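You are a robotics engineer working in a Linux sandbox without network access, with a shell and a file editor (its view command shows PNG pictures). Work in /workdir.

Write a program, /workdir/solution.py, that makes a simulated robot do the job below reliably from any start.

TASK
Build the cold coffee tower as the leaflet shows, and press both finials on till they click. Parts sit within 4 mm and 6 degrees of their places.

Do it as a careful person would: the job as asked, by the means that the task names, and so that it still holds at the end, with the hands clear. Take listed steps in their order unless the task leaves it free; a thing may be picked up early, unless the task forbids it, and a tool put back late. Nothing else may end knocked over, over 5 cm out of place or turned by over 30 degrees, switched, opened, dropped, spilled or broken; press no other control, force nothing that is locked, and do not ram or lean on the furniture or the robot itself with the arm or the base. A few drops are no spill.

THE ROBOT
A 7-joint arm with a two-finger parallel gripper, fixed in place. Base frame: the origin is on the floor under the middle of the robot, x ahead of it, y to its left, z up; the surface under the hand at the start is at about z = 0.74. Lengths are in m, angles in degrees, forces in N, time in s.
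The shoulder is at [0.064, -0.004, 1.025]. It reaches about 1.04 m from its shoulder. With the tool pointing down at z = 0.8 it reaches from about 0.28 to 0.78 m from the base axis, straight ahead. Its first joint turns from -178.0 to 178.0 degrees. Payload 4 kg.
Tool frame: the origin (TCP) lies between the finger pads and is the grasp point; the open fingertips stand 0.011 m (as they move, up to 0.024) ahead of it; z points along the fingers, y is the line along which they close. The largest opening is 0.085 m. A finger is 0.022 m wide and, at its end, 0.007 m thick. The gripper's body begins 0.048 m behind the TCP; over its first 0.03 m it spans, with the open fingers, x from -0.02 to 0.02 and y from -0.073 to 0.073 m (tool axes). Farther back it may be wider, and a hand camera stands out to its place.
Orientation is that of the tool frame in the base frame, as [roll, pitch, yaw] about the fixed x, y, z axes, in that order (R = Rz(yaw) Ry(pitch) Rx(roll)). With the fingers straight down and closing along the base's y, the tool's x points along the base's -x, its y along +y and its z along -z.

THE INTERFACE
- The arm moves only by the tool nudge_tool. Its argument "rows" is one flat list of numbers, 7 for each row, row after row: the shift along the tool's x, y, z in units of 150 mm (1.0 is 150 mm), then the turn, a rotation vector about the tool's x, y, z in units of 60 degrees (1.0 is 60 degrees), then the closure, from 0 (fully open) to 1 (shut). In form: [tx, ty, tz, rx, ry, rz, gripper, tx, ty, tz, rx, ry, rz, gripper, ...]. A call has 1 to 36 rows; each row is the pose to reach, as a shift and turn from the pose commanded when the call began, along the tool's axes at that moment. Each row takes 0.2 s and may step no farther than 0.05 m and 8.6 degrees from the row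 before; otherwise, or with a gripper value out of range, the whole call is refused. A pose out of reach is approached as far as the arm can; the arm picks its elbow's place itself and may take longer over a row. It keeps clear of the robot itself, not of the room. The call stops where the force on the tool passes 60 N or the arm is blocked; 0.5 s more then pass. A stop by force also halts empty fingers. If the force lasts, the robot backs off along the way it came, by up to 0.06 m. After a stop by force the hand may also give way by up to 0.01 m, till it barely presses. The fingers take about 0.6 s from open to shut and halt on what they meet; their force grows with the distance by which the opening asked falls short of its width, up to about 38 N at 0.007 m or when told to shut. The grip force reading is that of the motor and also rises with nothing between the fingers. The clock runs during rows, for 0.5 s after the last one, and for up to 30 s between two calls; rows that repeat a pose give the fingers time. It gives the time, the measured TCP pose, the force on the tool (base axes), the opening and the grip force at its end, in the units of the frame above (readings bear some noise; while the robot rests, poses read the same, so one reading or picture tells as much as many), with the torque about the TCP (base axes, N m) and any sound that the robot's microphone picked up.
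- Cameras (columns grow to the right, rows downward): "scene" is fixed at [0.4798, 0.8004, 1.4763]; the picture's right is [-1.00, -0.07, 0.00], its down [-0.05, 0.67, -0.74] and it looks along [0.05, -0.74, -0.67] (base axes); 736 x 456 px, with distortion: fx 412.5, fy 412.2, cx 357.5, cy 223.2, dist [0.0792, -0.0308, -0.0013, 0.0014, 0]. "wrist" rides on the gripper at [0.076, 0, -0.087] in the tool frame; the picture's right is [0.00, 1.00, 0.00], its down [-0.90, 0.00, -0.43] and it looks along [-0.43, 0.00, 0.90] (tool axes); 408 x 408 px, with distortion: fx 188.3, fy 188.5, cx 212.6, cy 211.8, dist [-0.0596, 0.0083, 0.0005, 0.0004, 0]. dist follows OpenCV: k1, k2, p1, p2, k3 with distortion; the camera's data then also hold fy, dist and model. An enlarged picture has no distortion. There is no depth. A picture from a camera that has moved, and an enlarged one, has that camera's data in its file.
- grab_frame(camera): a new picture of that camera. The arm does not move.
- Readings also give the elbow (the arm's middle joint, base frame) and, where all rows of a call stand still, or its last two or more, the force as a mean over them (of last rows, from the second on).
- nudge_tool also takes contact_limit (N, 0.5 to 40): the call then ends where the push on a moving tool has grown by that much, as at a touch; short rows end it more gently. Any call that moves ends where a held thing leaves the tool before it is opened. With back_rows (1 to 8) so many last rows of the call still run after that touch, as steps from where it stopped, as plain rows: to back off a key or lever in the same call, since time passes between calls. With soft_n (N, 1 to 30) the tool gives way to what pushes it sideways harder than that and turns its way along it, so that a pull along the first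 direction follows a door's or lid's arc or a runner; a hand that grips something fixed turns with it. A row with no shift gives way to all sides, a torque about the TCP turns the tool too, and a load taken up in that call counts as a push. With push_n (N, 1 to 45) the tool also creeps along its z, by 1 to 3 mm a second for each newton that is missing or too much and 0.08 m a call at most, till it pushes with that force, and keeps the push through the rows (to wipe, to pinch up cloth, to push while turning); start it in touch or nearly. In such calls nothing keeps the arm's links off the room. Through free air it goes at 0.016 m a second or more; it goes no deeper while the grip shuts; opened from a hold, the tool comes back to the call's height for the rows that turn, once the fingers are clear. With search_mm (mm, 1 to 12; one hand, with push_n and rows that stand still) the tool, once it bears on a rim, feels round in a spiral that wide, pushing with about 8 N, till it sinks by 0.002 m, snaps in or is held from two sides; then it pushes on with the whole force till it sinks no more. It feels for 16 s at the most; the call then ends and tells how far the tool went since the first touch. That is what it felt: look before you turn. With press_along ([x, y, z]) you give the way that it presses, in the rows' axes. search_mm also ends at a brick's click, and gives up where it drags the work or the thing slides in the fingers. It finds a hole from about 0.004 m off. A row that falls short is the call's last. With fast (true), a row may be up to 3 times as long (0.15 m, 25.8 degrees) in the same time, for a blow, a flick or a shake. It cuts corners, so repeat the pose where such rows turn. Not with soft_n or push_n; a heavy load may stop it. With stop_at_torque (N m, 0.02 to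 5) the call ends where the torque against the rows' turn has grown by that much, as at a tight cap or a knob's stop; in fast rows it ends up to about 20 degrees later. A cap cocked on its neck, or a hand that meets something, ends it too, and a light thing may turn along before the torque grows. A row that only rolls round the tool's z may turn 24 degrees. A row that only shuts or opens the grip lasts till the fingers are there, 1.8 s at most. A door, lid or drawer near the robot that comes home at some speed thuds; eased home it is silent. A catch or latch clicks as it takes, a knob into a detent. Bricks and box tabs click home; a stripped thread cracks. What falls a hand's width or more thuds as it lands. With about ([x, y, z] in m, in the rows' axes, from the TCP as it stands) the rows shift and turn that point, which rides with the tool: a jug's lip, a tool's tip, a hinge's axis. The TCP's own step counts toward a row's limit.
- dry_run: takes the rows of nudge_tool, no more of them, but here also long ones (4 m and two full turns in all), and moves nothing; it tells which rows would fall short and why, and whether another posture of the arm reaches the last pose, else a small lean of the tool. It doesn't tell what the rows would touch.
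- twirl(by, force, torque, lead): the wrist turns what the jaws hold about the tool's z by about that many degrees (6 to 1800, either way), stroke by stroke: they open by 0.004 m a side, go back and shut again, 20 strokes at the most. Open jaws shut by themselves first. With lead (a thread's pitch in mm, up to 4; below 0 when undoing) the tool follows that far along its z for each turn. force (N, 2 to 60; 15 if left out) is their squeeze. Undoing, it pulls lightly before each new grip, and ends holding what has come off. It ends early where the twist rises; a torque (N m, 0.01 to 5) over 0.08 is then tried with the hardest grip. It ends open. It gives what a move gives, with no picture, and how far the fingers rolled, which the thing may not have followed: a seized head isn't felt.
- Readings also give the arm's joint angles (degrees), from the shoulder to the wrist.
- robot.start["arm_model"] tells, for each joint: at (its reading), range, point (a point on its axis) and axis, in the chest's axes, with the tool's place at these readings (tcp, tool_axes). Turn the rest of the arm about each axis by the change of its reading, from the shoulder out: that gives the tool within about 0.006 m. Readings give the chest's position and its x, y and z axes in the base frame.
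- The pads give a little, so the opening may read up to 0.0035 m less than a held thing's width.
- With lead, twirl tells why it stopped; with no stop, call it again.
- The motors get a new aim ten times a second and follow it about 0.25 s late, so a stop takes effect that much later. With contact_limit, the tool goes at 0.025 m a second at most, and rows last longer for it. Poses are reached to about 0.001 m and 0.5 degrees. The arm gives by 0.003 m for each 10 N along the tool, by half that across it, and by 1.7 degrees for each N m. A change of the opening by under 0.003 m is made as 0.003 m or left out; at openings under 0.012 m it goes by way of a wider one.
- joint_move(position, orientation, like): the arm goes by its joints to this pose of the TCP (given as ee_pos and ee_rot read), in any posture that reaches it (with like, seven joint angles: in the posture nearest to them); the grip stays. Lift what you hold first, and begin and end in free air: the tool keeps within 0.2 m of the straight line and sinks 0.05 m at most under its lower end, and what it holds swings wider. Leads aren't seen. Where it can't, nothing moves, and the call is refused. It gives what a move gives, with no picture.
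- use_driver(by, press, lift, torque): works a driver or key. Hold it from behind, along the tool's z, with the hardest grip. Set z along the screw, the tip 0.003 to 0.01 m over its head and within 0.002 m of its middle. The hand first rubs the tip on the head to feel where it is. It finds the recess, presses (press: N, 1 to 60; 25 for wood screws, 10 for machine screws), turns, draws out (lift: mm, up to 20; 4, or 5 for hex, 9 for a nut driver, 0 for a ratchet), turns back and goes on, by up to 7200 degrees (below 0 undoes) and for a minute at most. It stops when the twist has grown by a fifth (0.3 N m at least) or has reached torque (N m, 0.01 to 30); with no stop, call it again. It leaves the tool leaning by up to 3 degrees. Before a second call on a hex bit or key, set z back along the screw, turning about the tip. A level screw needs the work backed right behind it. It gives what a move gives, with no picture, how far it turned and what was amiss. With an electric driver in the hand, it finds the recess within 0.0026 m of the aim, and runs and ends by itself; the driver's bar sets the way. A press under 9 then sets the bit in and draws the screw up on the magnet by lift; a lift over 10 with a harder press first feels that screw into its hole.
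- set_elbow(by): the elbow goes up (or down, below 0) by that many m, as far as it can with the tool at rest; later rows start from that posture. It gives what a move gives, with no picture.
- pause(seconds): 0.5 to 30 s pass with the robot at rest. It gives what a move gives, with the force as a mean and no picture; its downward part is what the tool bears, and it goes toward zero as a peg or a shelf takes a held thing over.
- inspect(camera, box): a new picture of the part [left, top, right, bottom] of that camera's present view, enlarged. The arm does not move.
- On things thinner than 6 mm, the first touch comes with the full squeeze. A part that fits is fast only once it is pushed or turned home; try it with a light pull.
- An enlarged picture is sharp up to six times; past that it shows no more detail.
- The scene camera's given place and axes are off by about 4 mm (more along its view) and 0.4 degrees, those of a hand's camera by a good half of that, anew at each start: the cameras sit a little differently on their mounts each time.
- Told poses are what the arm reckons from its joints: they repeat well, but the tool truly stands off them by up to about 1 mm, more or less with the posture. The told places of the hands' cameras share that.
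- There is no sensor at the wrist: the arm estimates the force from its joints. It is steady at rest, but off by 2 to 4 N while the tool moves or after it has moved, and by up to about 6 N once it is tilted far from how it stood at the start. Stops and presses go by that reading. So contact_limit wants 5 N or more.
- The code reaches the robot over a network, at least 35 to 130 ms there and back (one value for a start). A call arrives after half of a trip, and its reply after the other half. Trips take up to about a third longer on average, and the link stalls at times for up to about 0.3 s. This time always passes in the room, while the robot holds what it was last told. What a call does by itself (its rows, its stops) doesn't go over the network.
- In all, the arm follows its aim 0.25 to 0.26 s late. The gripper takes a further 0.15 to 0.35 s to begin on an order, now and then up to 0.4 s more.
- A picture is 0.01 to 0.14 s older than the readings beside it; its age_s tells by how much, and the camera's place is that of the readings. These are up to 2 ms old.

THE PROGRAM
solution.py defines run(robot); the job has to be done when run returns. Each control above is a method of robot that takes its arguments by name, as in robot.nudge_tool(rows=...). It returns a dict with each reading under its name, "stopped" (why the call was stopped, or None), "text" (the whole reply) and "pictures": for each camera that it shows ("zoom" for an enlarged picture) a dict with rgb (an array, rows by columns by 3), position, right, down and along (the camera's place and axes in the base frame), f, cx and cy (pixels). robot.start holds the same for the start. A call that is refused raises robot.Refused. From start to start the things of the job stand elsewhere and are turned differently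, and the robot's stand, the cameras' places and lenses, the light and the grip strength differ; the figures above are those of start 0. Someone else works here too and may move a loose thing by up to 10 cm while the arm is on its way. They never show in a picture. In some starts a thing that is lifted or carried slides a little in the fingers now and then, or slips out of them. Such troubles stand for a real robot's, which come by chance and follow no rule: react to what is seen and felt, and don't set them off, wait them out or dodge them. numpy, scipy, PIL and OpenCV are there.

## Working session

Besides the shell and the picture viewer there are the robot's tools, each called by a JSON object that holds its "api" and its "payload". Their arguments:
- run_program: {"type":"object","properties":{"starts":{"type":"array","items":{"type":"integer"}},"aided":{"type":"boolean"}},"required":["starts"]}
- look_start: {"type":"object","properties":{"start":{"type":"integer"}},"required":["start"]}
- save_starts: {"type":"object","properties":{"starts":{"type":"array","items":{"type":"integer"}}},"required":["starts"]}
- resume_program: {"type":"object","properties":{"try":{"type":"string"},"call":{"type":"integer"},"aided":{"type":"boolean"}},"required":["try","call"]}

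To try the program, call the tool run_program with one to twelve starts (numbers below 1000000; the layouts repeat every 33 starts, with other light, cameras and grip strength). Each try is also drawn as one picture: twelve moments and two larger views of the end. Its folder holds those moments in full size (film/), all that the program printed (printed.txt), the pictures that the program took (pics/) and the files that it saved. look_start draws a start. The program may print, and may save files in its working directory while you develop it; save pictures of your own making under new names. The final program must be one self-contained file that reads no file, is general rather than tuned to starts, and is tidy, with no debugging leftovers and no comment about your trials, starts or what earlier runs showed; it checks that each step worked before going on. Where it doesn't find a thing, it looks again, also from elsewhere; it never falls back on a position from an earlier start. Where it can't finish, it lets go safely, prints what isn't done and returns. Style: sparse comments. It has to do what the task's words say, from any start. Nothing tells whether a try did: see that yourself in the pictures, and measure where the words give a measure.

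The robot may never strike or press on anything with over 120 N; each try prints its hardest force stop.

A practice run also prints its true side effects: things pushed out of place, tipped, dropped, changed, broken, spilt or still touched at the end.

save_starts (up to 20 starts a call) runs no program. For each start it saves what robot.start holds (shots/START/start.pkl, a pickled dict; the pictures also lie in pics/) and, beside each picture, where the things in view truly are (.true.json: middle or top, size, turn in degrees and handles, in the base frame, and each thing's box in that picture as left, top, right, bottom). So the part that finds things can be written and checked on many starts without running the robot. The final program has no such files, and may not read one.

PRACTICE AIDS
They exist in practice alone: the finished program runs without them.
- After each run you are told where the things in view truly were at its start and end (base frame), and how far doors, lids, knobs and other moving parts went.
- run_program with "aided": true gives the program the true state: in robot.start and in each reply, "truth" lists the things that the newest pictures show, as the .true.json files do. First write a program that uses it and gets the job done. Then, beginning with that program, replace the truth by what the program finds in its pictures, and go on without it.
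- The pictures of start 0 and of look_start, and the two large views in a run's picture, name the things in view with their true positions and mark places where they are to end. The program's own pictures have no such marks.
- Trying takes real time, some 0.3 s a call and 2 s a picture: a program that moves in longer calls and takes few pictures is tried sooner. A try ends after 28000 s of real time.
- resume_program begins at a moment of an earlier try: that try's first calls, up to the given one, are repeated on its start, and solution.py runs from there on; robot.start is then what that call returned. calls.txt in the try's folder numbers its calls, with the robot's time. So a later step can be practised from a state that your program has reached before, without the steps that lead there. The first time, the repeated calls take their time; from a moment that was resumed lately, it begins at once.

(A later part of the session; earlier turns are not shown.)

```bash
cd /workdir; wc -l dev/m*.py; ls dev
```

```text
    77 dev/m0_head.py
   130 dev/m1_solids.py
    78 dev/m2_parts.py
   112 dev/m3_fit.py
    48 dev/m4_colour.py
   395 dev/m4_find.py
    88 dev/m5_arm.py
   356 dev/m6_plan.py
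   114 dev/m7_move.py
   736 dev/m8_job.py
    83 dev/m9_dev.py
    20 dev/mk_sets.py
  2237 total
all.sh
bak
base.py
build.py
cams.py
col0.npz
col1.npz
data.py
drift.py
ed.py
found
kin0.py
m0_head.py
m1_solids.py
m2_parts.py
m3_fit.py
m4_colour.py
m4_find.py
m5_arm.py
m6_plan.py
m7_move.py
m8_job.py
m9_dev.py
mk_sets.py
off.py
refind.py
res.py
rv.py
sets
shapes0.py
slips.py
st.py
sum.sh
t1.py
t2.py
t3.py
t4.py
t_cal.py
t_cal2.py
t_chk.py
t_col.py
t_col2.py
t_find.py
t_grip.py
t_grip2.py
t_job.py
t_leaf.py
t_pal.py
t_plan.py
t_seek.py
t_seek2.py
t_shape.py
t_show.py
t_stress.py
top.py
vv.py
x_lift.py
x_survey.py
```

```bash
cd /workdir; cat dev/m8_job.py
```

```text
# ---------------------------------------------------------------- the job

# The leaflet's steps: the part, its place along the base, its foot's height, and how deep it goes in (mm).
Step = namedtuple('Step', 'kind x z depth')
STEPS = [Step(*s) for s in (
    ('base', 0, 0, 0), ('carafe', 0, 22, 3), ('medium post', -PIN_X, 22, 18), ('medium post', PIN_X, 22, 18),
    ('shelf', 0, 112, 30), ('funnel', 0, 98, 26), ('short post', -PIN_X, 124, 18), ('short post', PIN_X, 124, 18),
    ('shelf', 0, 174, 30), ('beaker', 0, 171, 15), ('basket', 0, 203, 45), ('disc', 0, 254, 6),
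    ('long post', -PIN_X, 186, 18), ('long post', PIN_X, 186, 18), ('shelf', 0, 301, 30),
    ('finial', -PIN_X, 313, 18), ('finial', PIN_X, 313, 18), ('valve', 0, 287, 26), ('flask', 0, 321, 14),
    ('lid', 0, 394, 7))]
PRESENT, STANDING = 0.17, 0.14
SURVEY_BOX, FINGER_BOX, WHOLE_BOX = (92, 20, 332, 260), (112, 170, 312, 370), (0, 0, 408, 408)


def stations(side):
    ys = np.linspace(0.5, -0.5, 6) * (1 if side > 0 else -1)
    return ([gaze([0.4, y, 1.15], -EZ, turn(EZ, 55) @ [0.4, y, 0]) for y in ys]
            + [gaze([0.63 - 0.1 * abs(y), y, 1.15], [0.05, 0, -1], turn(EZ, -30) @ [0.6, y, 0]) for y in ys[::-1]])


def rise_of(step):
    """How high over its place the step's part arrives."""
    return step.depth * MM + sag_of(step.kind) + 0.015


def supports(step):
    """The steps whose parts the step's part goes onto."""
    before = STEPS[:STEPS.index(step)]
    if step.kind == 'shelf':
        return before[-2:]
    return [s for s in before if s.x == step.x or s.kind == 'base'][-1:]


def rested(thing, others):
    """The thing set exactly upright and onto its footing, where it is nearly so."""
    middle = thing.middle
    if thing.tilt < 4 and (thing.kind != 'shelf' or middle[2] < TABLE + 9 * MM):
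        thing = Thing(thing.kind, frame(swing(thing.T[:3, 2], EZ), middle) @ shifted(thing.T, -middle))
    if thing.kind != 'leaflet':
        floor = footing(thing.kind, 0 if thing.tilt < 4 else 90, middle[None, :2], others)[0]
        drop = carry(thing.T, cloud(thing.kind))[:, 2].min() - floor
        if abs(drop) < 3 * MM:
            thing = Thing(thing.kind, shifted(thing.T, -EZ * drop))
    return thing


class Job:
    """`ghosts` are parts at the places where they were last known; `fast` are the finials that have clicked."""

    def __init__(self, robot):
        self.arm = Arm(robot)
        self.error, self.tint = np.eye(4), table_tint(self.arm.lens['rgb'])
        self.table = self.inside = None
        self.loose, self.tower, self.held, self.pull = [], {}, None, EZ
        self.ghosts, self.studied, self.vetted, self.fast = [], [], [], set()
        self.tower_in_doubt = False

    @property
    def things(self):
        return [*self.tower.values(), *self.loose]

    @property
    def load(self):
        return self.held.points[::3] if self.held else np.zeros((0, 3))

    def others(self, thing):
        return [t for t in self.things if t is not thing]

    def room(self, without=None):
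        return Room(self.arm.kinematics, self.others(without) + self.ghosts)

    def margin(self, point):
        """How far the point is from the table's edge."""
        return self.inside[cell_of(point)]

    def missing(self):
        names = [t.name for t in self.things + [self.held] if t]
        return [k for k in COUNT for _ in range(COUNT[k] - names.count(k))]

    def undone(self):
        return [s for s in STEPS if s not in self.tower or (s.kind == 'finial' and s not in self.fast)]

    def travel(self, T, q):
        """Goes to T by a clear way; tells whether there was one."""
        arm = self.arm
        way = self.room().route(arm.pose, arm.q, T, q, max(arm.gap, arm.opening), self.held)
        if way is None:
            return False
        out, postures, into = way
        if out is not arm.pose:
            arm.move(out)
        for posture in postures[:-1]:
            arm.swing(posture)
        arm.swing(postures[-1], into)
        if into is not T:
            arm.move(T)
        elif not self.held and abs(arm.gap - arm.opening) > 3 * MM:
            arm.grip(arm.opening)
        self.check_hold()
        return True

    def has_slipped_out(self):
        return self.held and (self.arm.gap < width_of(self.held.kind) - 5 * MM or 'left the tool' in (self.arm.stopped or ''))

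    def check_hold(self):
        if self.has_slipped_out():
            raise Trouble(f'the {self.held.kind} slipped out')

    # ------------------------------------------------------------ looking

    def look(self, box):
        view = View(self.arm.picture(box), self.error, self.arm.gap, self.tint, self.held)
        self.tint = view.tint
        D.view(view, self)  #D
        return view

    def survey(self):
        arm = self.arm
        arm.move(shifted(arm.pose, EZ * max(0, 1.05 - arm.pose[2, 3])))
        poses = np.array(stations(arm.pose[1, 3]))
        views, fingers = [], []
        for T, q in zip(poses, arm.kinematics.solve(poses)[0]):
            if self.travel(T, q):
                views.append(self.look(SURVEY_BOX))
                if len(views) == 3:
                    fingers.append(self.look(FINGER_BOX))
        self.table = table_top(views)
        self.inside = ndimage.distance_transform_edt(self.table) * CELL
        boards = find(views, self.table, [], [k for k in self.missing() if k in BOARDS])
        self.error = calibrate(views, [b for b in boards if b.kind != 'leaflet'], fingers)
        self.take_note(boards)
        self.take_note(find(views, self.table, self.things, self.missing()))
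        D.log('survey', untwist(self.error).round(4), self.missing())  #D

    def take_note(self, found):
        for thing in found:
            D.log('  found', thing.kind, thing.middle.round(3), round(thing.tilt), *getattr(thing, 'stats', ()), quiet=len(found) > 5)  #D
            thing = rested(thing, self.things)
            ghosts = [g for g in self.ghosts if g.name == thing.kind]
            if ghosts:
                self.ghosts.remove(min(ghosts, key=lambda g: np.linalg.norm(g.middle - thing.middle)))
            if thing.kind == 'base':
                self.tower = {STEPS[0]: thing}
            elif thing.tilt > 110 and UPTURNED + thing.kind in SOLIDS:
                self.loose.append(Thing(UPTURNED + thing.kind, thing.T))
            else:
                self.loose.append(thing)

    def lose(self, thing):
        self.loose.remove(thing)
        self.ghosts.append(thing)

    def drop_absent(self, views):
        """Gives up the loose parts in whose places the views show bare table; tells whether there were any."""
        canvases, absent = [Canvas(v, self.table, self.things) for v in views], False
        for part in [t for t in self.loose if t.kind in BANDS]:
            bare = np.concatenate([c.bareness(part) for c in canvases])
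            if len(bare) > 80 and bare.mean() > 2:
                D.log('  absent', part.kind, part.middle.round(3), bare.mean().round(2), len(bare))  #D
                self.lose(part)
                absent = True
        return absent

    def presence(self, thing, views):
        """How well the views bear the thing out, by its edges and its colours; None if they hardly show it."""
        gain, _, count = worth(thing, [Canvas(v, self.table, self.others(thing)) for v in views])
        support = refine(thing, views, self.things, [MM, MM, 0.3 * MM, 0.005, 0.005, 0.01], 2 * MM)[1]
        D.log(f'  presence {thing.kind} s{support:.2f} g{gain / max(count, 1):.1f} n{count:.0f}', D.off(thing), quiet=support + 0.06 * gain / max(count, 1) > 0.25)  #D
        return support + 0.06 * gain / count if count > 150 else None

    def view_anew(self, spot, radius, earlier):
        """Goes where the spot can be seen, away from the earlier views, and takes a picture of it; or None."""
        distance = 0.2 + radius
        ways = np.vstack([[EZ]] + [unit(ring(8) * slope + EZ) for slope in (0.3, 0.7, 1.3)])
        marks = spot + ring(8) * min(radius, 0.05) / 2
        cost = []
        for way in ways:
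            eye = spot + way * distance
            blocked = np.any([cast(t.solids, t.T, eye, unit(marks - eye))[0] < distance - 0.03 for t in self.things], 0)
            near = sum(max(0, 1 - angle(way, v.T[:3, 3] - spot) / 35) for v in earlier)
            cost += [4 * np.mean(blocked) + 4 * near + 2 * (1 - way[2])] * 8
        poses = np.array([gaze(spot + way * distance, -way, heading) for way in ways for heading in ring(8)])
        room = self.room()
        q, strain = room.postures(poses)
        cost = cost + strain + 0.3 * np.abs(q - self.arm.joints).max(1)
        order = np.argsort(cost)[:min(40, np.isfinite(cost).sum())]
        if len(order):
            clear, high = room.clearances(q[order], OPEN, self.load)
            for i in order[(clear > 0.025) & (high > 0.06)][:4]:
                if self.travel(poses[i], q[i]):
                    return self.look(self.arm.box_for(spot[None], radius))
        return None

    def seek(self, spot, radius):
        """Looks round a spot from several sides for what is missing."""
        D.log(' seek', self.missing(), spot.round(3), radius)  #D
        views = []
        allowed = np.linalg.norm(GROUND - spot[:2], axis=2) < 1.3 * radius
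        for _ in range(3):
            view = self.view_anew(spot, radius, views)
            if view is None:
                break
            views.append(view)
            if len(views) > 1:
                self.drop_absent(views)
                found = find(views, self.table, self.things, self.missing(), allowed)
                self.take_note(found)
                if found:
                    break

    def search(self):
        """Looks for the missing parts: where they last were, and then all over the table."""
        for ghost in list(self.ghosts):
            if ghost in self.ghosts:
                self.seek(np.r_[ghost.middle[:2], TABLE + 0.02], 0.16)
        if any(k in BANDS or k == 'base' for k in self.missing()):
            D.log(' search all', self.missing())  #D
            ys = np.linspace(0.5, -0.5, 6) * np.sign(self.arm.pose[1, 3] + 1e-9)
            spots = [(0.36, y, TABLE) for y in ys] + [(0.66, y, TABLE) for y in ys[::-1]]
            views = [v for spot in spots if (v := self.view_anew(np.array(spot), 0.22, []))]
            self.drop_absent(views)
            self.take_note(find(views, self.table, self.things, self.missing()))
        self.ghosts = []

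    def study(self, part):
        """Takes a close look at a part whose way of lying is in doubt."""
        self.lose(part)
        known = list(self.loose)
        self.seek(part.middle, np.linalg.norm(BOUNDS[part.kind][1] - BOUNDS[part.kind][0]) / 2 + 0.02)
        self.studied += [t for t in self.loose if t not in known]

    def relocate(self, part, views, reach):
        """Corrects the part's pose by the views, the last of which has to bear it out."""
        spread = [reach, reach] + ([1e-5, 1e-4, 1e-4, 0.05] if part.tilt < 1 else [0.2 * MM, 0.03, 0.03, 0.08])
        thing, support = refine(part, views, self.others(part), spread, reach)
        D.log(f'  relocate {part.kind} s{support:.2f}', ((thing.middle - part.middle) / MM).round(1), f'{apart(thing.T, part.T)[1]:.1f}deg', D.off(thing))  #D
        part.T = thing.T
        presence = self.presence(part, views[-1:])
        if presence is not None and presence < PRESENT + (0.1 if part.kind == 'shelf' else 0):
            self.lose(part)
            raise Trouble(f'the {part.kind} is not where it was')

    def fit_grip(self, view):
        """Finds how the held part sits in the fingers now: most likely as it was taken, or else slid and
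        swung the way its weight pulls it now or pulled it then."""
        held, to_camera = self.held, inv(MOUNT @ self.error)
        screens, ray = hand_screens(view)[:1], unit(held.middle - MOUNT[:3, 3])

        def fit(down, slide, roll, slack, handicap):
            axes = frame(swing(EZ, down * [1, 0, 1]), EZ * 0.01)

            def pose(x):
                return axes @ twist(x + [0, 0, slide * MM, 0, np.radians(roll), 0]) @ inv(axes) @ held.T

            spread = [slack[0] * MM, 0.3 * MM, slack[1] * MM, 0.004, 0.015 * slack[1], 0.004]
            x, [(support, n)] = fit_edges([(view, held.solids, lambda x: to_camera @ pose(x), screens)], spread,
                                          min(3, 1 + slack[1]) * MM)
            shift = (Thing(held.kind, pose(x)).middle - held.middle) / MM
            unseen = abs(shift @ ray) - np.linalg.norm(np.cross(shift, ray))
            return support * n / (n + 30) / (handicap + (handicap > 1) * np.clip(0.05 * unseen, 0, 0.25)), pose(x), (slide, roll, handicap)

        now = -view.tool[2, :3]
        downs = [now] if angle(now, self.pull) < 20 else [now, self.pull, unit(now + self.pull)]
        fits = [fit(now, 0, 0, (0.5, 0.5), 1)]
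        fits += [fit(down, slide, roll, (0.6, 3), 1.2 + slide / 200 + abs(roll) / 100) for down in downs
                 for slide in (0, 5, 10, 16, 22, 28) for roll in ((0, 8, -8, 18, -18) if slide < 12 else (0,))]
        fits += [fit(now, 0, roll, (3, 3), 1.45) for roll in (0, 8, -8)]
        support, T, how = max(fits, key=lambda f: f[0])
        D.log(f'  grip s{fits[0][0]:.2f} best s{support:.2f}', how, D.tw(T @ inv(held.T)), D.off(Thing(held.kind, view.tool @ T)))  #D
        D.how = how, fits[0][0]  #D
        self.held = view.held = Thing(held.kind, T)

    def fit_tower(self, views, focus, play):
        """Lays the tower on the views: as a whole, and the parts in focus each with some play of its own.
        Returns how well it is borne out."""
        parts = [self.tower[s] for s in focus]
        centre = parts[0].middle
        near = sorted((t for t in self.tower.values() if t not in parts), key=lambda t: cKDTree(t.points).query(centre)[0])

        def pose(thing, x):
            own = x[4 + 2 * parts.index(thing):][:2] if thing in parts else (0, 0)
            return frame(turn(EZ, np.degrees(x[3])), centre + x[:3]) @ shifted(thing.T, np.r_[own, 0] - centre)

        seen = [(v, t) for v in views for t in parts + near[:5] if shows(v, t)]
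        x, support = fit_edges([(v, t.solids, lambda x, v=v, t=t: inv(v.T) @ pose(t, x), screens_for(t, v, self.things))
                                for v, t in seen], [1.5 * MM, 1.5 * MM, 0.5 * MM, 0.01] + [play] * 2 * len(parts), 2.5 * MM)
        D.log('  tower', D.tw(x[:4]), (x[4:] / MM).round(1), ' '.join(f'{t.kind[:4]}{s:.2f}/{n}' for (_, t), (s, n) in zip(seen, support)))  #D
        overall = sum(s * n for s, n in support) / (1 + sum(n for _, n in support))
        x[2] = 0
        for thing in self.tower.values() if overall > STANDING else ():
            thing.T = pose(thing, x)
        return overall

    # ------------------------------------------------------------ handling

    def seat(self, step):
        """Where the step's part belongs: on the parts below it as they stand, and as near plumb as its play allows."""
< truncated lines 299-446 >
...rm.pose] * 2)
        if arm.clicked:
            self.fast.add(step)

    def press_top(self, step):
        """Presses a finial that sits on its pin with the shut fingertips."""
        arm, finial = self.arm, self.tower[step]
        room, tip = self.room(finial), hand_boxes(0)[0, 1, 2]
        poses = np.array([backed(frame(turn(EZ, heading) @ turn(EY, 180 + lean), carry(finial.T, EZ * 0.031)), tip)
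                          for heading in range(0, 360, 30) for lean in (0, 15, -15, 30, -30)])
        q, cost = workable(room, poses, HOVER)
        cost += 8 * (1 + poses[:, 2, 2]) + 0.1 * np.abs(q - arm.joints).max(1)
        cost[room.clearances(q, 0)[0] < 8 * MM] = np.inf
        arm.opening, arm.clicked = 0, False
        for i in np.argsort(cost)[:min(5, np.isfinite(cost).sum())]:
            hover = shifted(poses[i], EZ * HOVER)
            if self.travel(hover, arm.kinematics.solve(hover[None], q[i])[0][0]):
                arm.move(shifted(poses[i], EZ * 0.012))
                arm.feel(shifted(poses[i], -EZ * 0.012), 36, 2 * MM)
                D.log('  pressed top', ((arm.pose[:3, 3] - poses[i][:3, 3]) / MM).round(1), arm.force, arm.clicked, f'lean {angle(poses[i][:3, 2], -EZ):.0f}')  #D
                if arm.clicked:
                    self.fast.add(step)
                arm.move(hover, step=0.012)
                self.tower_in_doubt |= not self.confirm(step)
                return
        raise Trouble('no way to press the finial')

    def let_go(self, opening):
        arm = self.arm
        self.held = None
        arm.grip(opening)
        start = arm.pose
        arm.move(backed(start, 0.03), step=0.012)
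        arm.move(self.stand_off(start, arm.q)[0][0], step=0.03)

    def confirm(self, step, view=None):
        """Whether the step's part sits in its place, by the view given or else by two new ones."""
        part, views = self.tower[step], []
        for view in [view] * bool(view) + [None] * 2:
            view = view or self.view_anew(part.middle, np.ptp(BOUNDS[part.kind], axis=0).max() / 2 + 0.025, views)
            if view:
                views.append(view)
                self.fit_tower([view], [step], 0.7 * MM)
                if (self.presence(part, [view]) or 0) > PRESENT:
                    return True
        return False

    def check_tower(self):
        """Looks the tower over: finds it again if it has been moved, strikes off the parts that have
        left it, and counts in a lost part that has fallen into its place."""
        base, views = self.tower[STEPS[0]], []
        half = (max(t.points[:, 2].max() for t in self.tower.values()) - TABLE) / 2
        for _ in range(2):
            view = self.view_anew(base.T[:3, 3] + EZ * half, 0.2, views)
            views += [view] if view else []
        if (self.presence(base, views) or 1) < 0.3:
            for moved in find(views, self.table, self.loose, ['base']):
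                shift = min(turns_of('shelf', rested(moved, []).T), key=lambda T: apart(T, base.T)[1]) @ inv(base.T)
                D.log('  base moved', D.tw(inv(base.T) @ shift @ base.T))  #D
                for part in self.tower.values():
                    part.T = shift @ part.T
        self.fit_tower(views, STEPS[:1], 1e-5)
        for step in list(self.tower)[1:]:
            if (self.presence(self.tower[step], views) or 1) < 0.05 and not self.confirm(step):
                self.ghosts.append(self.tower.pop(step))
                self.fast.discard(step)
        for step in self.undone()[:1]:
            if step.kind in self.missing() and step not in self.tower:
                self.tower[step] = Thing(step.kind, self.seat(step))
                if self.confirm(step):
                    self.ghosts = [g for g in self.ghosts if g.kind != step.kind]
                else:
                    del self.tower[step]
        self.tower_in_doubt = False

    def free_places(self, part, *shunned):
        """Poses on clear stretches of the table in which the part could rest, nearest first,
        away from the tower and the things shunned."""
        cells = np.argwhere(self.inside > 0.07)
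        spots = cells[(cells % 4 == 0).all(1)] * CELL + CORNER
        space = cKDTree(self.room(part).points[:, :2]).query(spots)[0] - np.ptp(BOUNDS[part.kind], axis=0).max() / 2
        cost = (np.linalg.norm(spots - part.middle[:2], axis=1) + 3 * np.abs(np.linalg.norm(spots, axis=1) - 0.48)
                + 10 * np.maximum(0, 0.08 - space))
        for thing in (self.tower[STEPS[0]], *shunned):
            cost += 3 * np.maximum(0, 0.25 - np.linalg.norm(spots - thing.middle[:2], axis=1))
        cost[space < 0.02] = np.inf
        tilts = sorted(RESTS.get(part.kind, (0,)), key=lambda t: abs(t - part.tilt))[:2]
        for _ in range(3):
            if np.isfinite(cost.min()):
                spot = spots[cost.argmin()]
                cost[np.linalg.norm(spots - spot, axis=1) < 0.12] = np.inf
                for tilt in [88] if UPTURNED in part.kind else tilts:
                    for yaw in range(0, 360, 45) if tilt % 180 or part.kind == 'shelf' else (0,):
                        yield frame(turn(EZ, yaw), np.r_[spot, TABLE]) @ resting(part.kind, tilt)

    def put_down(self, goals):
        """Sets the held part on the table."""
        arm = self.arm
        for drop in np.array([0, 3, 7, 15]) * MM:
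            plans = plan_place(self.room(), self.held, [shifted(g, EZ * drop) for g in goals], arm.joints, LIFT)
            if plan := next((p for p in plans[:4] if self.travel(shifted(p.pose, EZ * LIFT), p.q)), None):
                break
        else:
            raise Trouble(f'no place to set the {self.held.kind} down')
        self.fit_grip(self.look(arm.box_for(carry(arm.pose, self.held.points), 0.012)))
        place = plan.part.T @ inv(self.held.T)
        arm.move(shifted(place, EZ * HOVER), step=0.02)
        arm.feel(shifted(place, -EZ * (drop + 2 * MM)))
        self.check_hold()
        self.loose.append(Thing(plan.part.kind, shifted(plan.part.T, -EZ * drop)))
        self.let_go(plan.opening)

    def lay_anew(self, part, step):
        """Lays the part where it can be taken for the step, an upturned one on its edge; tells whether there was a way."""
        room = self.room(part)
        if plan_pick(room, part, [part.T], self.arm.joints, LIFT):
            for goal in self.free_places(part):
                if UPTURNED in part.kind or self.plan_for(Thing(part.kind, goal), step, 6, part):
                    if plan := plan_pick(room, part, [goal], self.arm.joints, LIFT):
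                        self.take(plan)
                        self.put_down([goal])
                        return True
        return False

    def hindrances(self, part):
        """The nearest loose parts that would have to go before the part can be taken, farthest first."""
        tree = cKDTree(part.points)
        gaps = {t: tree.query(t.points)[0].min() for t in self.others(part) if t in self.loose and t.kind in BANDS}
        near = sorted((t for t in gaps if gaps[t] < 0.12), key=gaps.get)

        def can_take(n):
            room = Room(self.arm.kinematics, [t for t in self.others(part) if t not in near[:n]])
            return plan_pick(room, part, [part.T], self.arm.joints, LIFT)

        return near[:next(filter(can_take, range(1, len(near) + 1)))][::-1] if near and can_take(len(near)) else []

    def roll_free(self, part):
        """Rolls a lying part away from what hems it in, or nearer, under the shut fingertips; tells whether there was a way."""
        arm, room = self.arm, self.room(part)
        across = unit(np.cross(part.T[:3, 2], EZ))
        ways = [u for u in (across, -across) if self.margin(part.middle + u * 0.03) > min(0.03, self.margin(part.middle))]
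        if not ways:
            return False
        way = max(ways, key=lambda u: min(0.03, room.tree.query(part.points + u * 0.015)[0].min())
                  - 0.1 * abs(np.linalg.norm((part.middle + u * 0.015)[:2]) - 0.48))
        for touch, q, stroke in plan_roll(room, part, way):
            hover, arm.opening = backed(touch, 0.035), 0
            if self.travel(hover, arm.kinematics.solve(hover[None], q)[0][0]):
                before = part.middle
                self.relocate(part, [self.look(WHOLE_BOX)], 3 * MM)
                self.lose(part)
                touch = shifted(touch, part.middle - before)
                arm.move(backed(touch, 0.012), step=0.02)
                arm.feel(backed(touch, -4 * MM), 6, 2 * MM)
                D.log('  roll from', D.tw(inv(touch) @ arm.pose), arm.force, arm.stopped and 'touch', (stroke / MM).round(), f'lean {angle(touch[:3, 2], -EZ):.0f}')  #D
                touch = backed(touch, -(inv(touch) @ arm.pose)[2, 3] - 1.5 * MM)
                arm.send([touch, *spaced([touch, shifted(touch, stroke)], 4 * MM)], contact_limit=20)
                D.log('  rolled', ((arm.pose[:3, 3] - touch[:3, 3]) / MM).round(1), arm.force, arm.stopped and 'touch')  #D
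                arm.move(backed(arm.aim, 0.035), step=0.012)
                return True
        return False

    def make_room(self, part):
        """Moves away a thing that is on the part or in the hand's way, or else rolls the part free."""
        for thing in self.room(part).buried(part) or self.hindrances(part):
            room, goals = self.room(thing), list(self.free_places(thing, part))[:10]
            if goals and not room.buried(thing) and (plan := plan_pick(room, thing, goals, self.arm.joints, LIFT)):
                self.take(plan)
                return self.put_down(goals)
        if part.kind == 'shelf' or abs(part.tilt - 90) > 10 or not self.roll_free(part):
            self.lose(part)
            raise Trouble(f'no way to take the {part.kind}')

    def is_unclear(self, part):
        return part not in self.studied and (part.tilt > 1 or part.kind in ('finial', 'disc'))

    def look_ahead(self, step):
        """Deals with a part for a later step that the growing tower may put out of reach; tells whether it did."""
        for part in [t for t in self.loose if t.kind != step.kind and t not in self.vetted]:
            steps = [s for s in self.undone() if s.kind == part.kind]
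            toward = (self.tower[STEPS[0]].middle - part.middle) * [1, 1, 0]
            if steps and np.linalg.norm(toward) < 0.28 and not self.room(part).buried(part):
                if self.is_unclear(part):
                    self.study(part)
                    return True
                self.vetted.append(part)
                nearer = Thing(part.kind, shifted(part.T, unit(toward) * 4 * MM))
                if not self.plan_for(nearer, steps[-1], 9, part) and self.lay_anew(part, steps[-1]):
                    D.log(' moved early', part.kind)  #D
                    return True
        return False

    def advance(self, step):
        """Does the next thing that the step needs."""
        if step in self.tower:
            return self.press_top(step)
        parts = [t for t in self.loose if t.name == step.kind]
        if not parts:
            self.search()
            if step not in self.tower and not any(t.name == step.kind for t in self.loose):
                raise Stuck(f'the {step.kind} is not to be found')
            return
        unclear = [p for p in parts if self.is_unclear(p)]
        if unclear:
            return self.study(unclear[0])
        plan = None
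        for part in parts:
            if part.kind == step.kind and not self.room(part).buried(part):
                plan = self.plan_for(part, step, plan.cost if plan else np.inf) or plan
        if plan is None:
            free = [p for p in parts if not self.room(p).buried(p)]
            if not any(self.lay_anew(p, step) for p in free):
                self.make_room((free or parts)[0])
            return
        self.take(plan)
        self.put_on(step)
        if not self.confirm(step, self.look(self.arm.box_for(self.tower[step].points, 0.025))):
            self.ghosts.append(self.tower.pop(step))
            self.fast.discard(step)
            self.tower_in_doubt = True
            raise Trouble(f'the {step.kind} is not in its place')

    def empty_hand(self):
        arm = self.arm
        if self.has_slipped_out():
            ghost = Thing(self.held.kind, arm.pose @ self.held.T)
            self.ghosts.append(Thing(ghost.kind, shifted(ghost.T, EZ * (TABLE - ghost.points[:, 2].min()))))
            self.tower_in_doubt |= np.linalg.norm((ghost.middle - self.tower[STEPS[0]].middle)[:2]) < 0.17
            self.held = None
            arm.grip(0.04)
        elif self.held:
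            self.put_down(list(self.free_places(Thing(self.held.kind, arm.pose @ self.held.T))))

    def build(self):
        if self.table is None:  #D
         self.survey()
        self.search()
        effort, checked = Counter(), False
        while self.undone() or not checked:
            step = (self.undone() or STEPS[:1])[0]
            D.step(self, step)  #D
            effort[step] += 1
            if effort[step] > 45:
                raise Stuck(f'the {step.kind} failed too often')
            try:
                self.empty_hand()
                checked = bool(self.tower) and not self.undone()
                if self.tower_in_doubt or checked:
                    self.check_tower()
                elif self.ghosts:
                    self.search()
                elif not (self.tower and self.look_ahead(step)):
                    self.advance(step)
            except Trouble as trouble:
                effort[step] += 2
                print(f'{step.kind}: {trouble}')
                D.log('TROUBLE', trouble)  #D

    def stand_clear(self):
        """Sets down what is still held and takes the open hand well away from everything."""
        arm = self.arm
        try:
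            self.empty_hand()
        except Trouble:
            for _ in range(6):
                arm.feel(shifted(arm.aim, -EZ * 0.09))
                if arm.stopped:
                    break
            self.let_go(arm.gap + 0.012)
        arm.opening = max(arm.opening, 0.03)
        room, poses = self.room(), np.array(stations(1))
        q, cost = room.postures(poses)
        cost += np.linalg.norm(poses[:, :3, 3] - arm.pose[:3, 3], axis=1)
        cost[room.tree.query(poses[:, :3, 3])[0] < 0.18] = np.inf
        if room.clearances(arm.q[None], OPEN)[0][0] < 0.03:
            any(self.travel(poses[i], q[i]) for i in np.argsort(cost)[:np.isfinite(cost).sum()])


def run(robot):
    return D.run(robot)  #D
    job = Job(robot)
    try:
        job.build()
    except (Stuck, Trouble) as reason:
        print(f'Stopped: {reason}.')
    try:
        job.stand_clear()
    except Trouble as trouble:
        print(f'The hand may not be clear: {trouble}.')
    left = [f'{s.kind} (not clicked)' if s in job.tower else s.kind for s in job.undone()]
    print('Not done: ' + ', '.join(left) if left else 'The tower is built and both finials have clicked.')
```

```bash
cd /workdir; sed -n 296,450p dev/m8_job.py
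```

```text
    def seat(self, step):
        """Where the step's part belongs: on the parts below it as they stand, and as near plumb as its play allows."""
        T = self.tower[STEPS[0]].T @ frame(p=[step.x * MM, 0, step.z * MM])
        if supports(step) != STEPS[:1]:
            below = np.array([(self.tower[s].T if s in self.tower else self.seat(s))[:3, 3] for s in supports(step)])
            off = below[:, :2].mean(0) - T[:2, 3]
            play = (0.25 if step.x or step.kind == 'shelf' else 0.8) * MM
            T[:2, 3] += off * (1 - play / max(np.linalg.norm(off), play))
            if step.kind == 'shelf':
                T[:3, :3] = swing(T[:3, 0], (below[1] - below[0]) * [1, 1, 0]) @ T[:3, :3]
        return T

    def plan_for(self, part, step, bound=np.inf, without=None):
        """The best way to take the part for the step, with the tower as it will then stand."""
        before, after = STEPS[:STEPS.index(step)], STEPS[STEPS.index(step):]
        used = {s.kind for s in before} - {s.kind for s in after}
        things = [t for t in self.others(without or part) + self.ghosts if t not in self.loose or t.kind not in used]
        room = Room(self.arm.kinematics, things + [Thing(s.kind, self.seat(s)) for s in before if s not in self.tower])
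        ledge = {'shelf': -np.inf, 'finial': 2 * MM}.get(step.kind, 0 if step.x else step.depth * MM)
        return plan_pick(room, part, [self.seat(step)], self.arm.joints, rise_of(step), ledge, bound)

    def stand_off(self, T, q):
        """The poses back along the tool's axis that the arm can reach, farthest first, with their joint angles."""
        poses = np.array([backed(T, d) for d in (STAND_OFF, 0.06, 0.035)])
        qs, ok = self.arm.kinematics.solve(poses, q)
        ok &= self.room().self_clearance(poses) > 0.01
        ok[-1] = True
        return list(zip(poses[ok], qs[ok]))

    def take(self, plan):
        arm, part = self.arm, plan.part
        grasp = inv(part.T) @ plan.pose
        D.log(f' take {part.kind} c{plan.cost:.1f} lean {angle(grasp[:3, 2], -EZ) * np.sign(grasp[2, 0]):.0f}', (grasp[:3, 3] / MM).round(), 'q', np.degrees(plan.q).round())  #D
        arm.opening = plan.opening
        if not any(self.travel(T, q) for T, q in self.stand_off(plan.pose, plan.q)):
            raise Trouble(f'no clear way to the {part.kind}')
        away = arm.pose
        views = [self.look(WHOLE_BOX)]
        if self.drop_absent(views):
            raise Trouble('something has been moved')
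        self.relocate(part, views, 5 * MM)
        try:
            arm.move(backed(part.T @ grasp, 0.035))
            self.relocate(part, views + [self.look(arm.box_for(part.points, 0.008))], 2.5 * MM)
            pick = part.T @ grasp
            if self.room(part).access(pick, part)[0] <= 0:
                raise Trouble(f'no room round the {part.kind}')
            arm.move(backed(pick, 0.033))
            arm.feel(pick, step=5 * MM)
            if arm.is_off(pick, 4 * MM, 3):
                self.lose(part)
                raise Trouble(f'the hand met something at the {part.kind}')
            arm.grip(0)
            D.log('  gap', arm.gap, D.tw(inv(pick) @ arm.pose), quiet=True)  #D
            if abs(arm.gap - width_of(part.kind)) > 3.5 * MM:
                self.lose(part)
                raise Trouble(f'the fingers missed the {part.kind}')
        except Trouble:
            arm.grip(plan.opening)
            arm.move(away, step=0.015)
            raise
        self.loose.remove(part)
        self.held, self.pull = Thing(part.kind, inv(grasp)), -pick[2, :3]
        arm.move(shifted(pick, EZ * LIFT), step=0.012)
        self.check_hold()
        self.draw_in()

    def draw_in(self):
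        """Brings a part that was lifted near the table's edge farther over the table while it is still low."""
        arm, room = self.arm, self.room()

        def margin(shift):
            return min(0.15, self.margin(carry(arm.pose, self.held.middle) + shift))

        shifts = [u * d for d in (0.05, 0.08, 0.11) for u in ring(12) if margin(u * d) > margin(0 * u) + 0.035]
        for shift in sorted(shifts, key=lambda s: -margin(s)):
            q, ok = arm.kinematics.solve(np.array([shifted(arm.pose, shift * t) for t in np.linspace(0, 1, 9)]), arm.joints)
            clear = room.clearances(q, arm.gap, self.load)[0]
            if ok.all() and clear.min() > min(clear[0] - MM, 0.015):
                D.log('  draw in', shift.round(2), margin(0 * shift).round(2))  #D
                arm.move(shifted(arm.pose, shift), step=0.025)
                return self.check_hold()

    def lookouts(self, hover, q, marks):
        """Poses at and beside hover from which the marks show past the hand and its load, best first."""
        poses = np.array([hover] + [shifted(hover, u * 0.042) for u in ring(8) @ swing(EX, hover[:3, 1] * [1, 1, 0]).T])
        qs, ok = self.arm.kinematics.solve(poses, q)
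        clear = self.room().clearances(qs, self.arm.gap, self.load)[0]
        ok &= clear > min(clear[0], 0.012) - MM
        ok[0] = True
        seen = []
        for T in poses:
            eye = (T @ MOUNT)[:3, 3]
            screens = (hand_solids(self.arm.gap), T), (self.held.solids, T @ self.held.T)
            free = np.all([np.isinf(cast(*s, eye, unit(marks - eye))[0]) for s in screens], 0)
            seen.append(np.mean(free & (unit(marks - eye) @ (T @ MOUNT)[:3, 2] > 0.75)))
        seen[0] += 0.2
        return [(poses[i], qs[i]) for i in np.argsort(seen)[::-1] if ok[i]]

    def sight(self, step):
        """Brings the held part over its place and measures both; returns the plan and the part's goal."""
        arm, rise = self.arm, rise_of(step)
        entry = self.seat(step)[:3, 3] + EZ * step.depth * MM
        marks = np.vstack([self.tower[s].points for s in supports(step)])
        marks = marks[(marks[:, 2] > entry[2] - 0.025)
                      & (np.linalg.norm(marks - entry, axis=1) < (0.09 if step.kind == 'shelf' else 0.04))]
        for plan in plan_place(self.room(), self.held, [self.seat(step)], arm.joints, rise)[:4]:
            if any(self.travel(T, q) for T, q in self.lookouts(shifted(plan.pose, EZ * rise), plan.q, marks)[:2]):
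                break
        else:
            raise Trouble(f'no way to set the {step.kind} in its place')
        D.log(f' put c{plan.cost:.1f}', 'q', np.degrees(plan.q).round())  #D
        spin = inv(self.seat(step)) @ plan.part.T
        view = self.look(arm.box_for(np.vstack([marks, carry(arm.pose, self.held.points)]), 0.012))
        self.fit_grip(view)
        if self.fit_tower([view], supports(step), 0.4 * MM) < STANDING:
            self.tower_in_doubt = True
            raise Trouble('the tower is not as it was')
        return plan, self.seat(step) @ spin

    def put_on(self, step):
        """Sets the held part at its place on the tower, trying a little to each side if it doesn't go in."""
        arm, depth = self.arm, step.depth * MM
        arm.clicked = False
        for offset in np.array([0 * EX, 0 * EX, EX, -EX, EY, -EY, 2 * EX, -2 * EX]) * 1.8 * MM:
            plan, goal = self.sight(step)
            goal = shifted(goal, swing(EY, plan.pose[:3, 1] * [1, 1, 0]) @ offset)
            place = goal @ inv(self.held.T)
            if self.room().access(place, Thing(step.kind, goal))[0] <= 0:
                continue
            hover, home = shifted(place, EZ * (depth + HOVER)), place[2, 3] + (8 if step.kind == 'finial' else 2.5) * MM
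            arm.move(hover, step=0.025)
            for limit in (8, 13):
                if arm.pose[2, 3] > home:
                    arm.feel(shifted(place, -EZ * 2 * MM), limit)
                    self.check_hold()
                    D.log('  inserted', ((arm.pose[:3, 3] - place[:3, 3]) / MM).round(1), arm.force, arm.stopped and 'touch')  #D
            if arm.pose[2, 3] <= home:
                self.tower[step] = Thing(step.kind, goal)
                if step.kind == 'finial':
                    self.press_held(step, place)
                return self.let_go(plan.opening)
            arm.move(hover, step=0.01)
        raise Trouble(f'the {step.kind} does not go home')

    def press_held(self, step, place):
        arm = self.arm
        arm.feel(shifted(place, -EZ * 0.011), 35, 1.5 * MM)
        D.log('  pressed', ((arm.pose[:3, 3] - place[:3, 3]) / MM).round(1), arm.force, arm.clicked)  #D
        arm.send([arm.pose] * 2)
        if arm.clicked:
            self.fast.add(step)

    def press_top(self, step):
```

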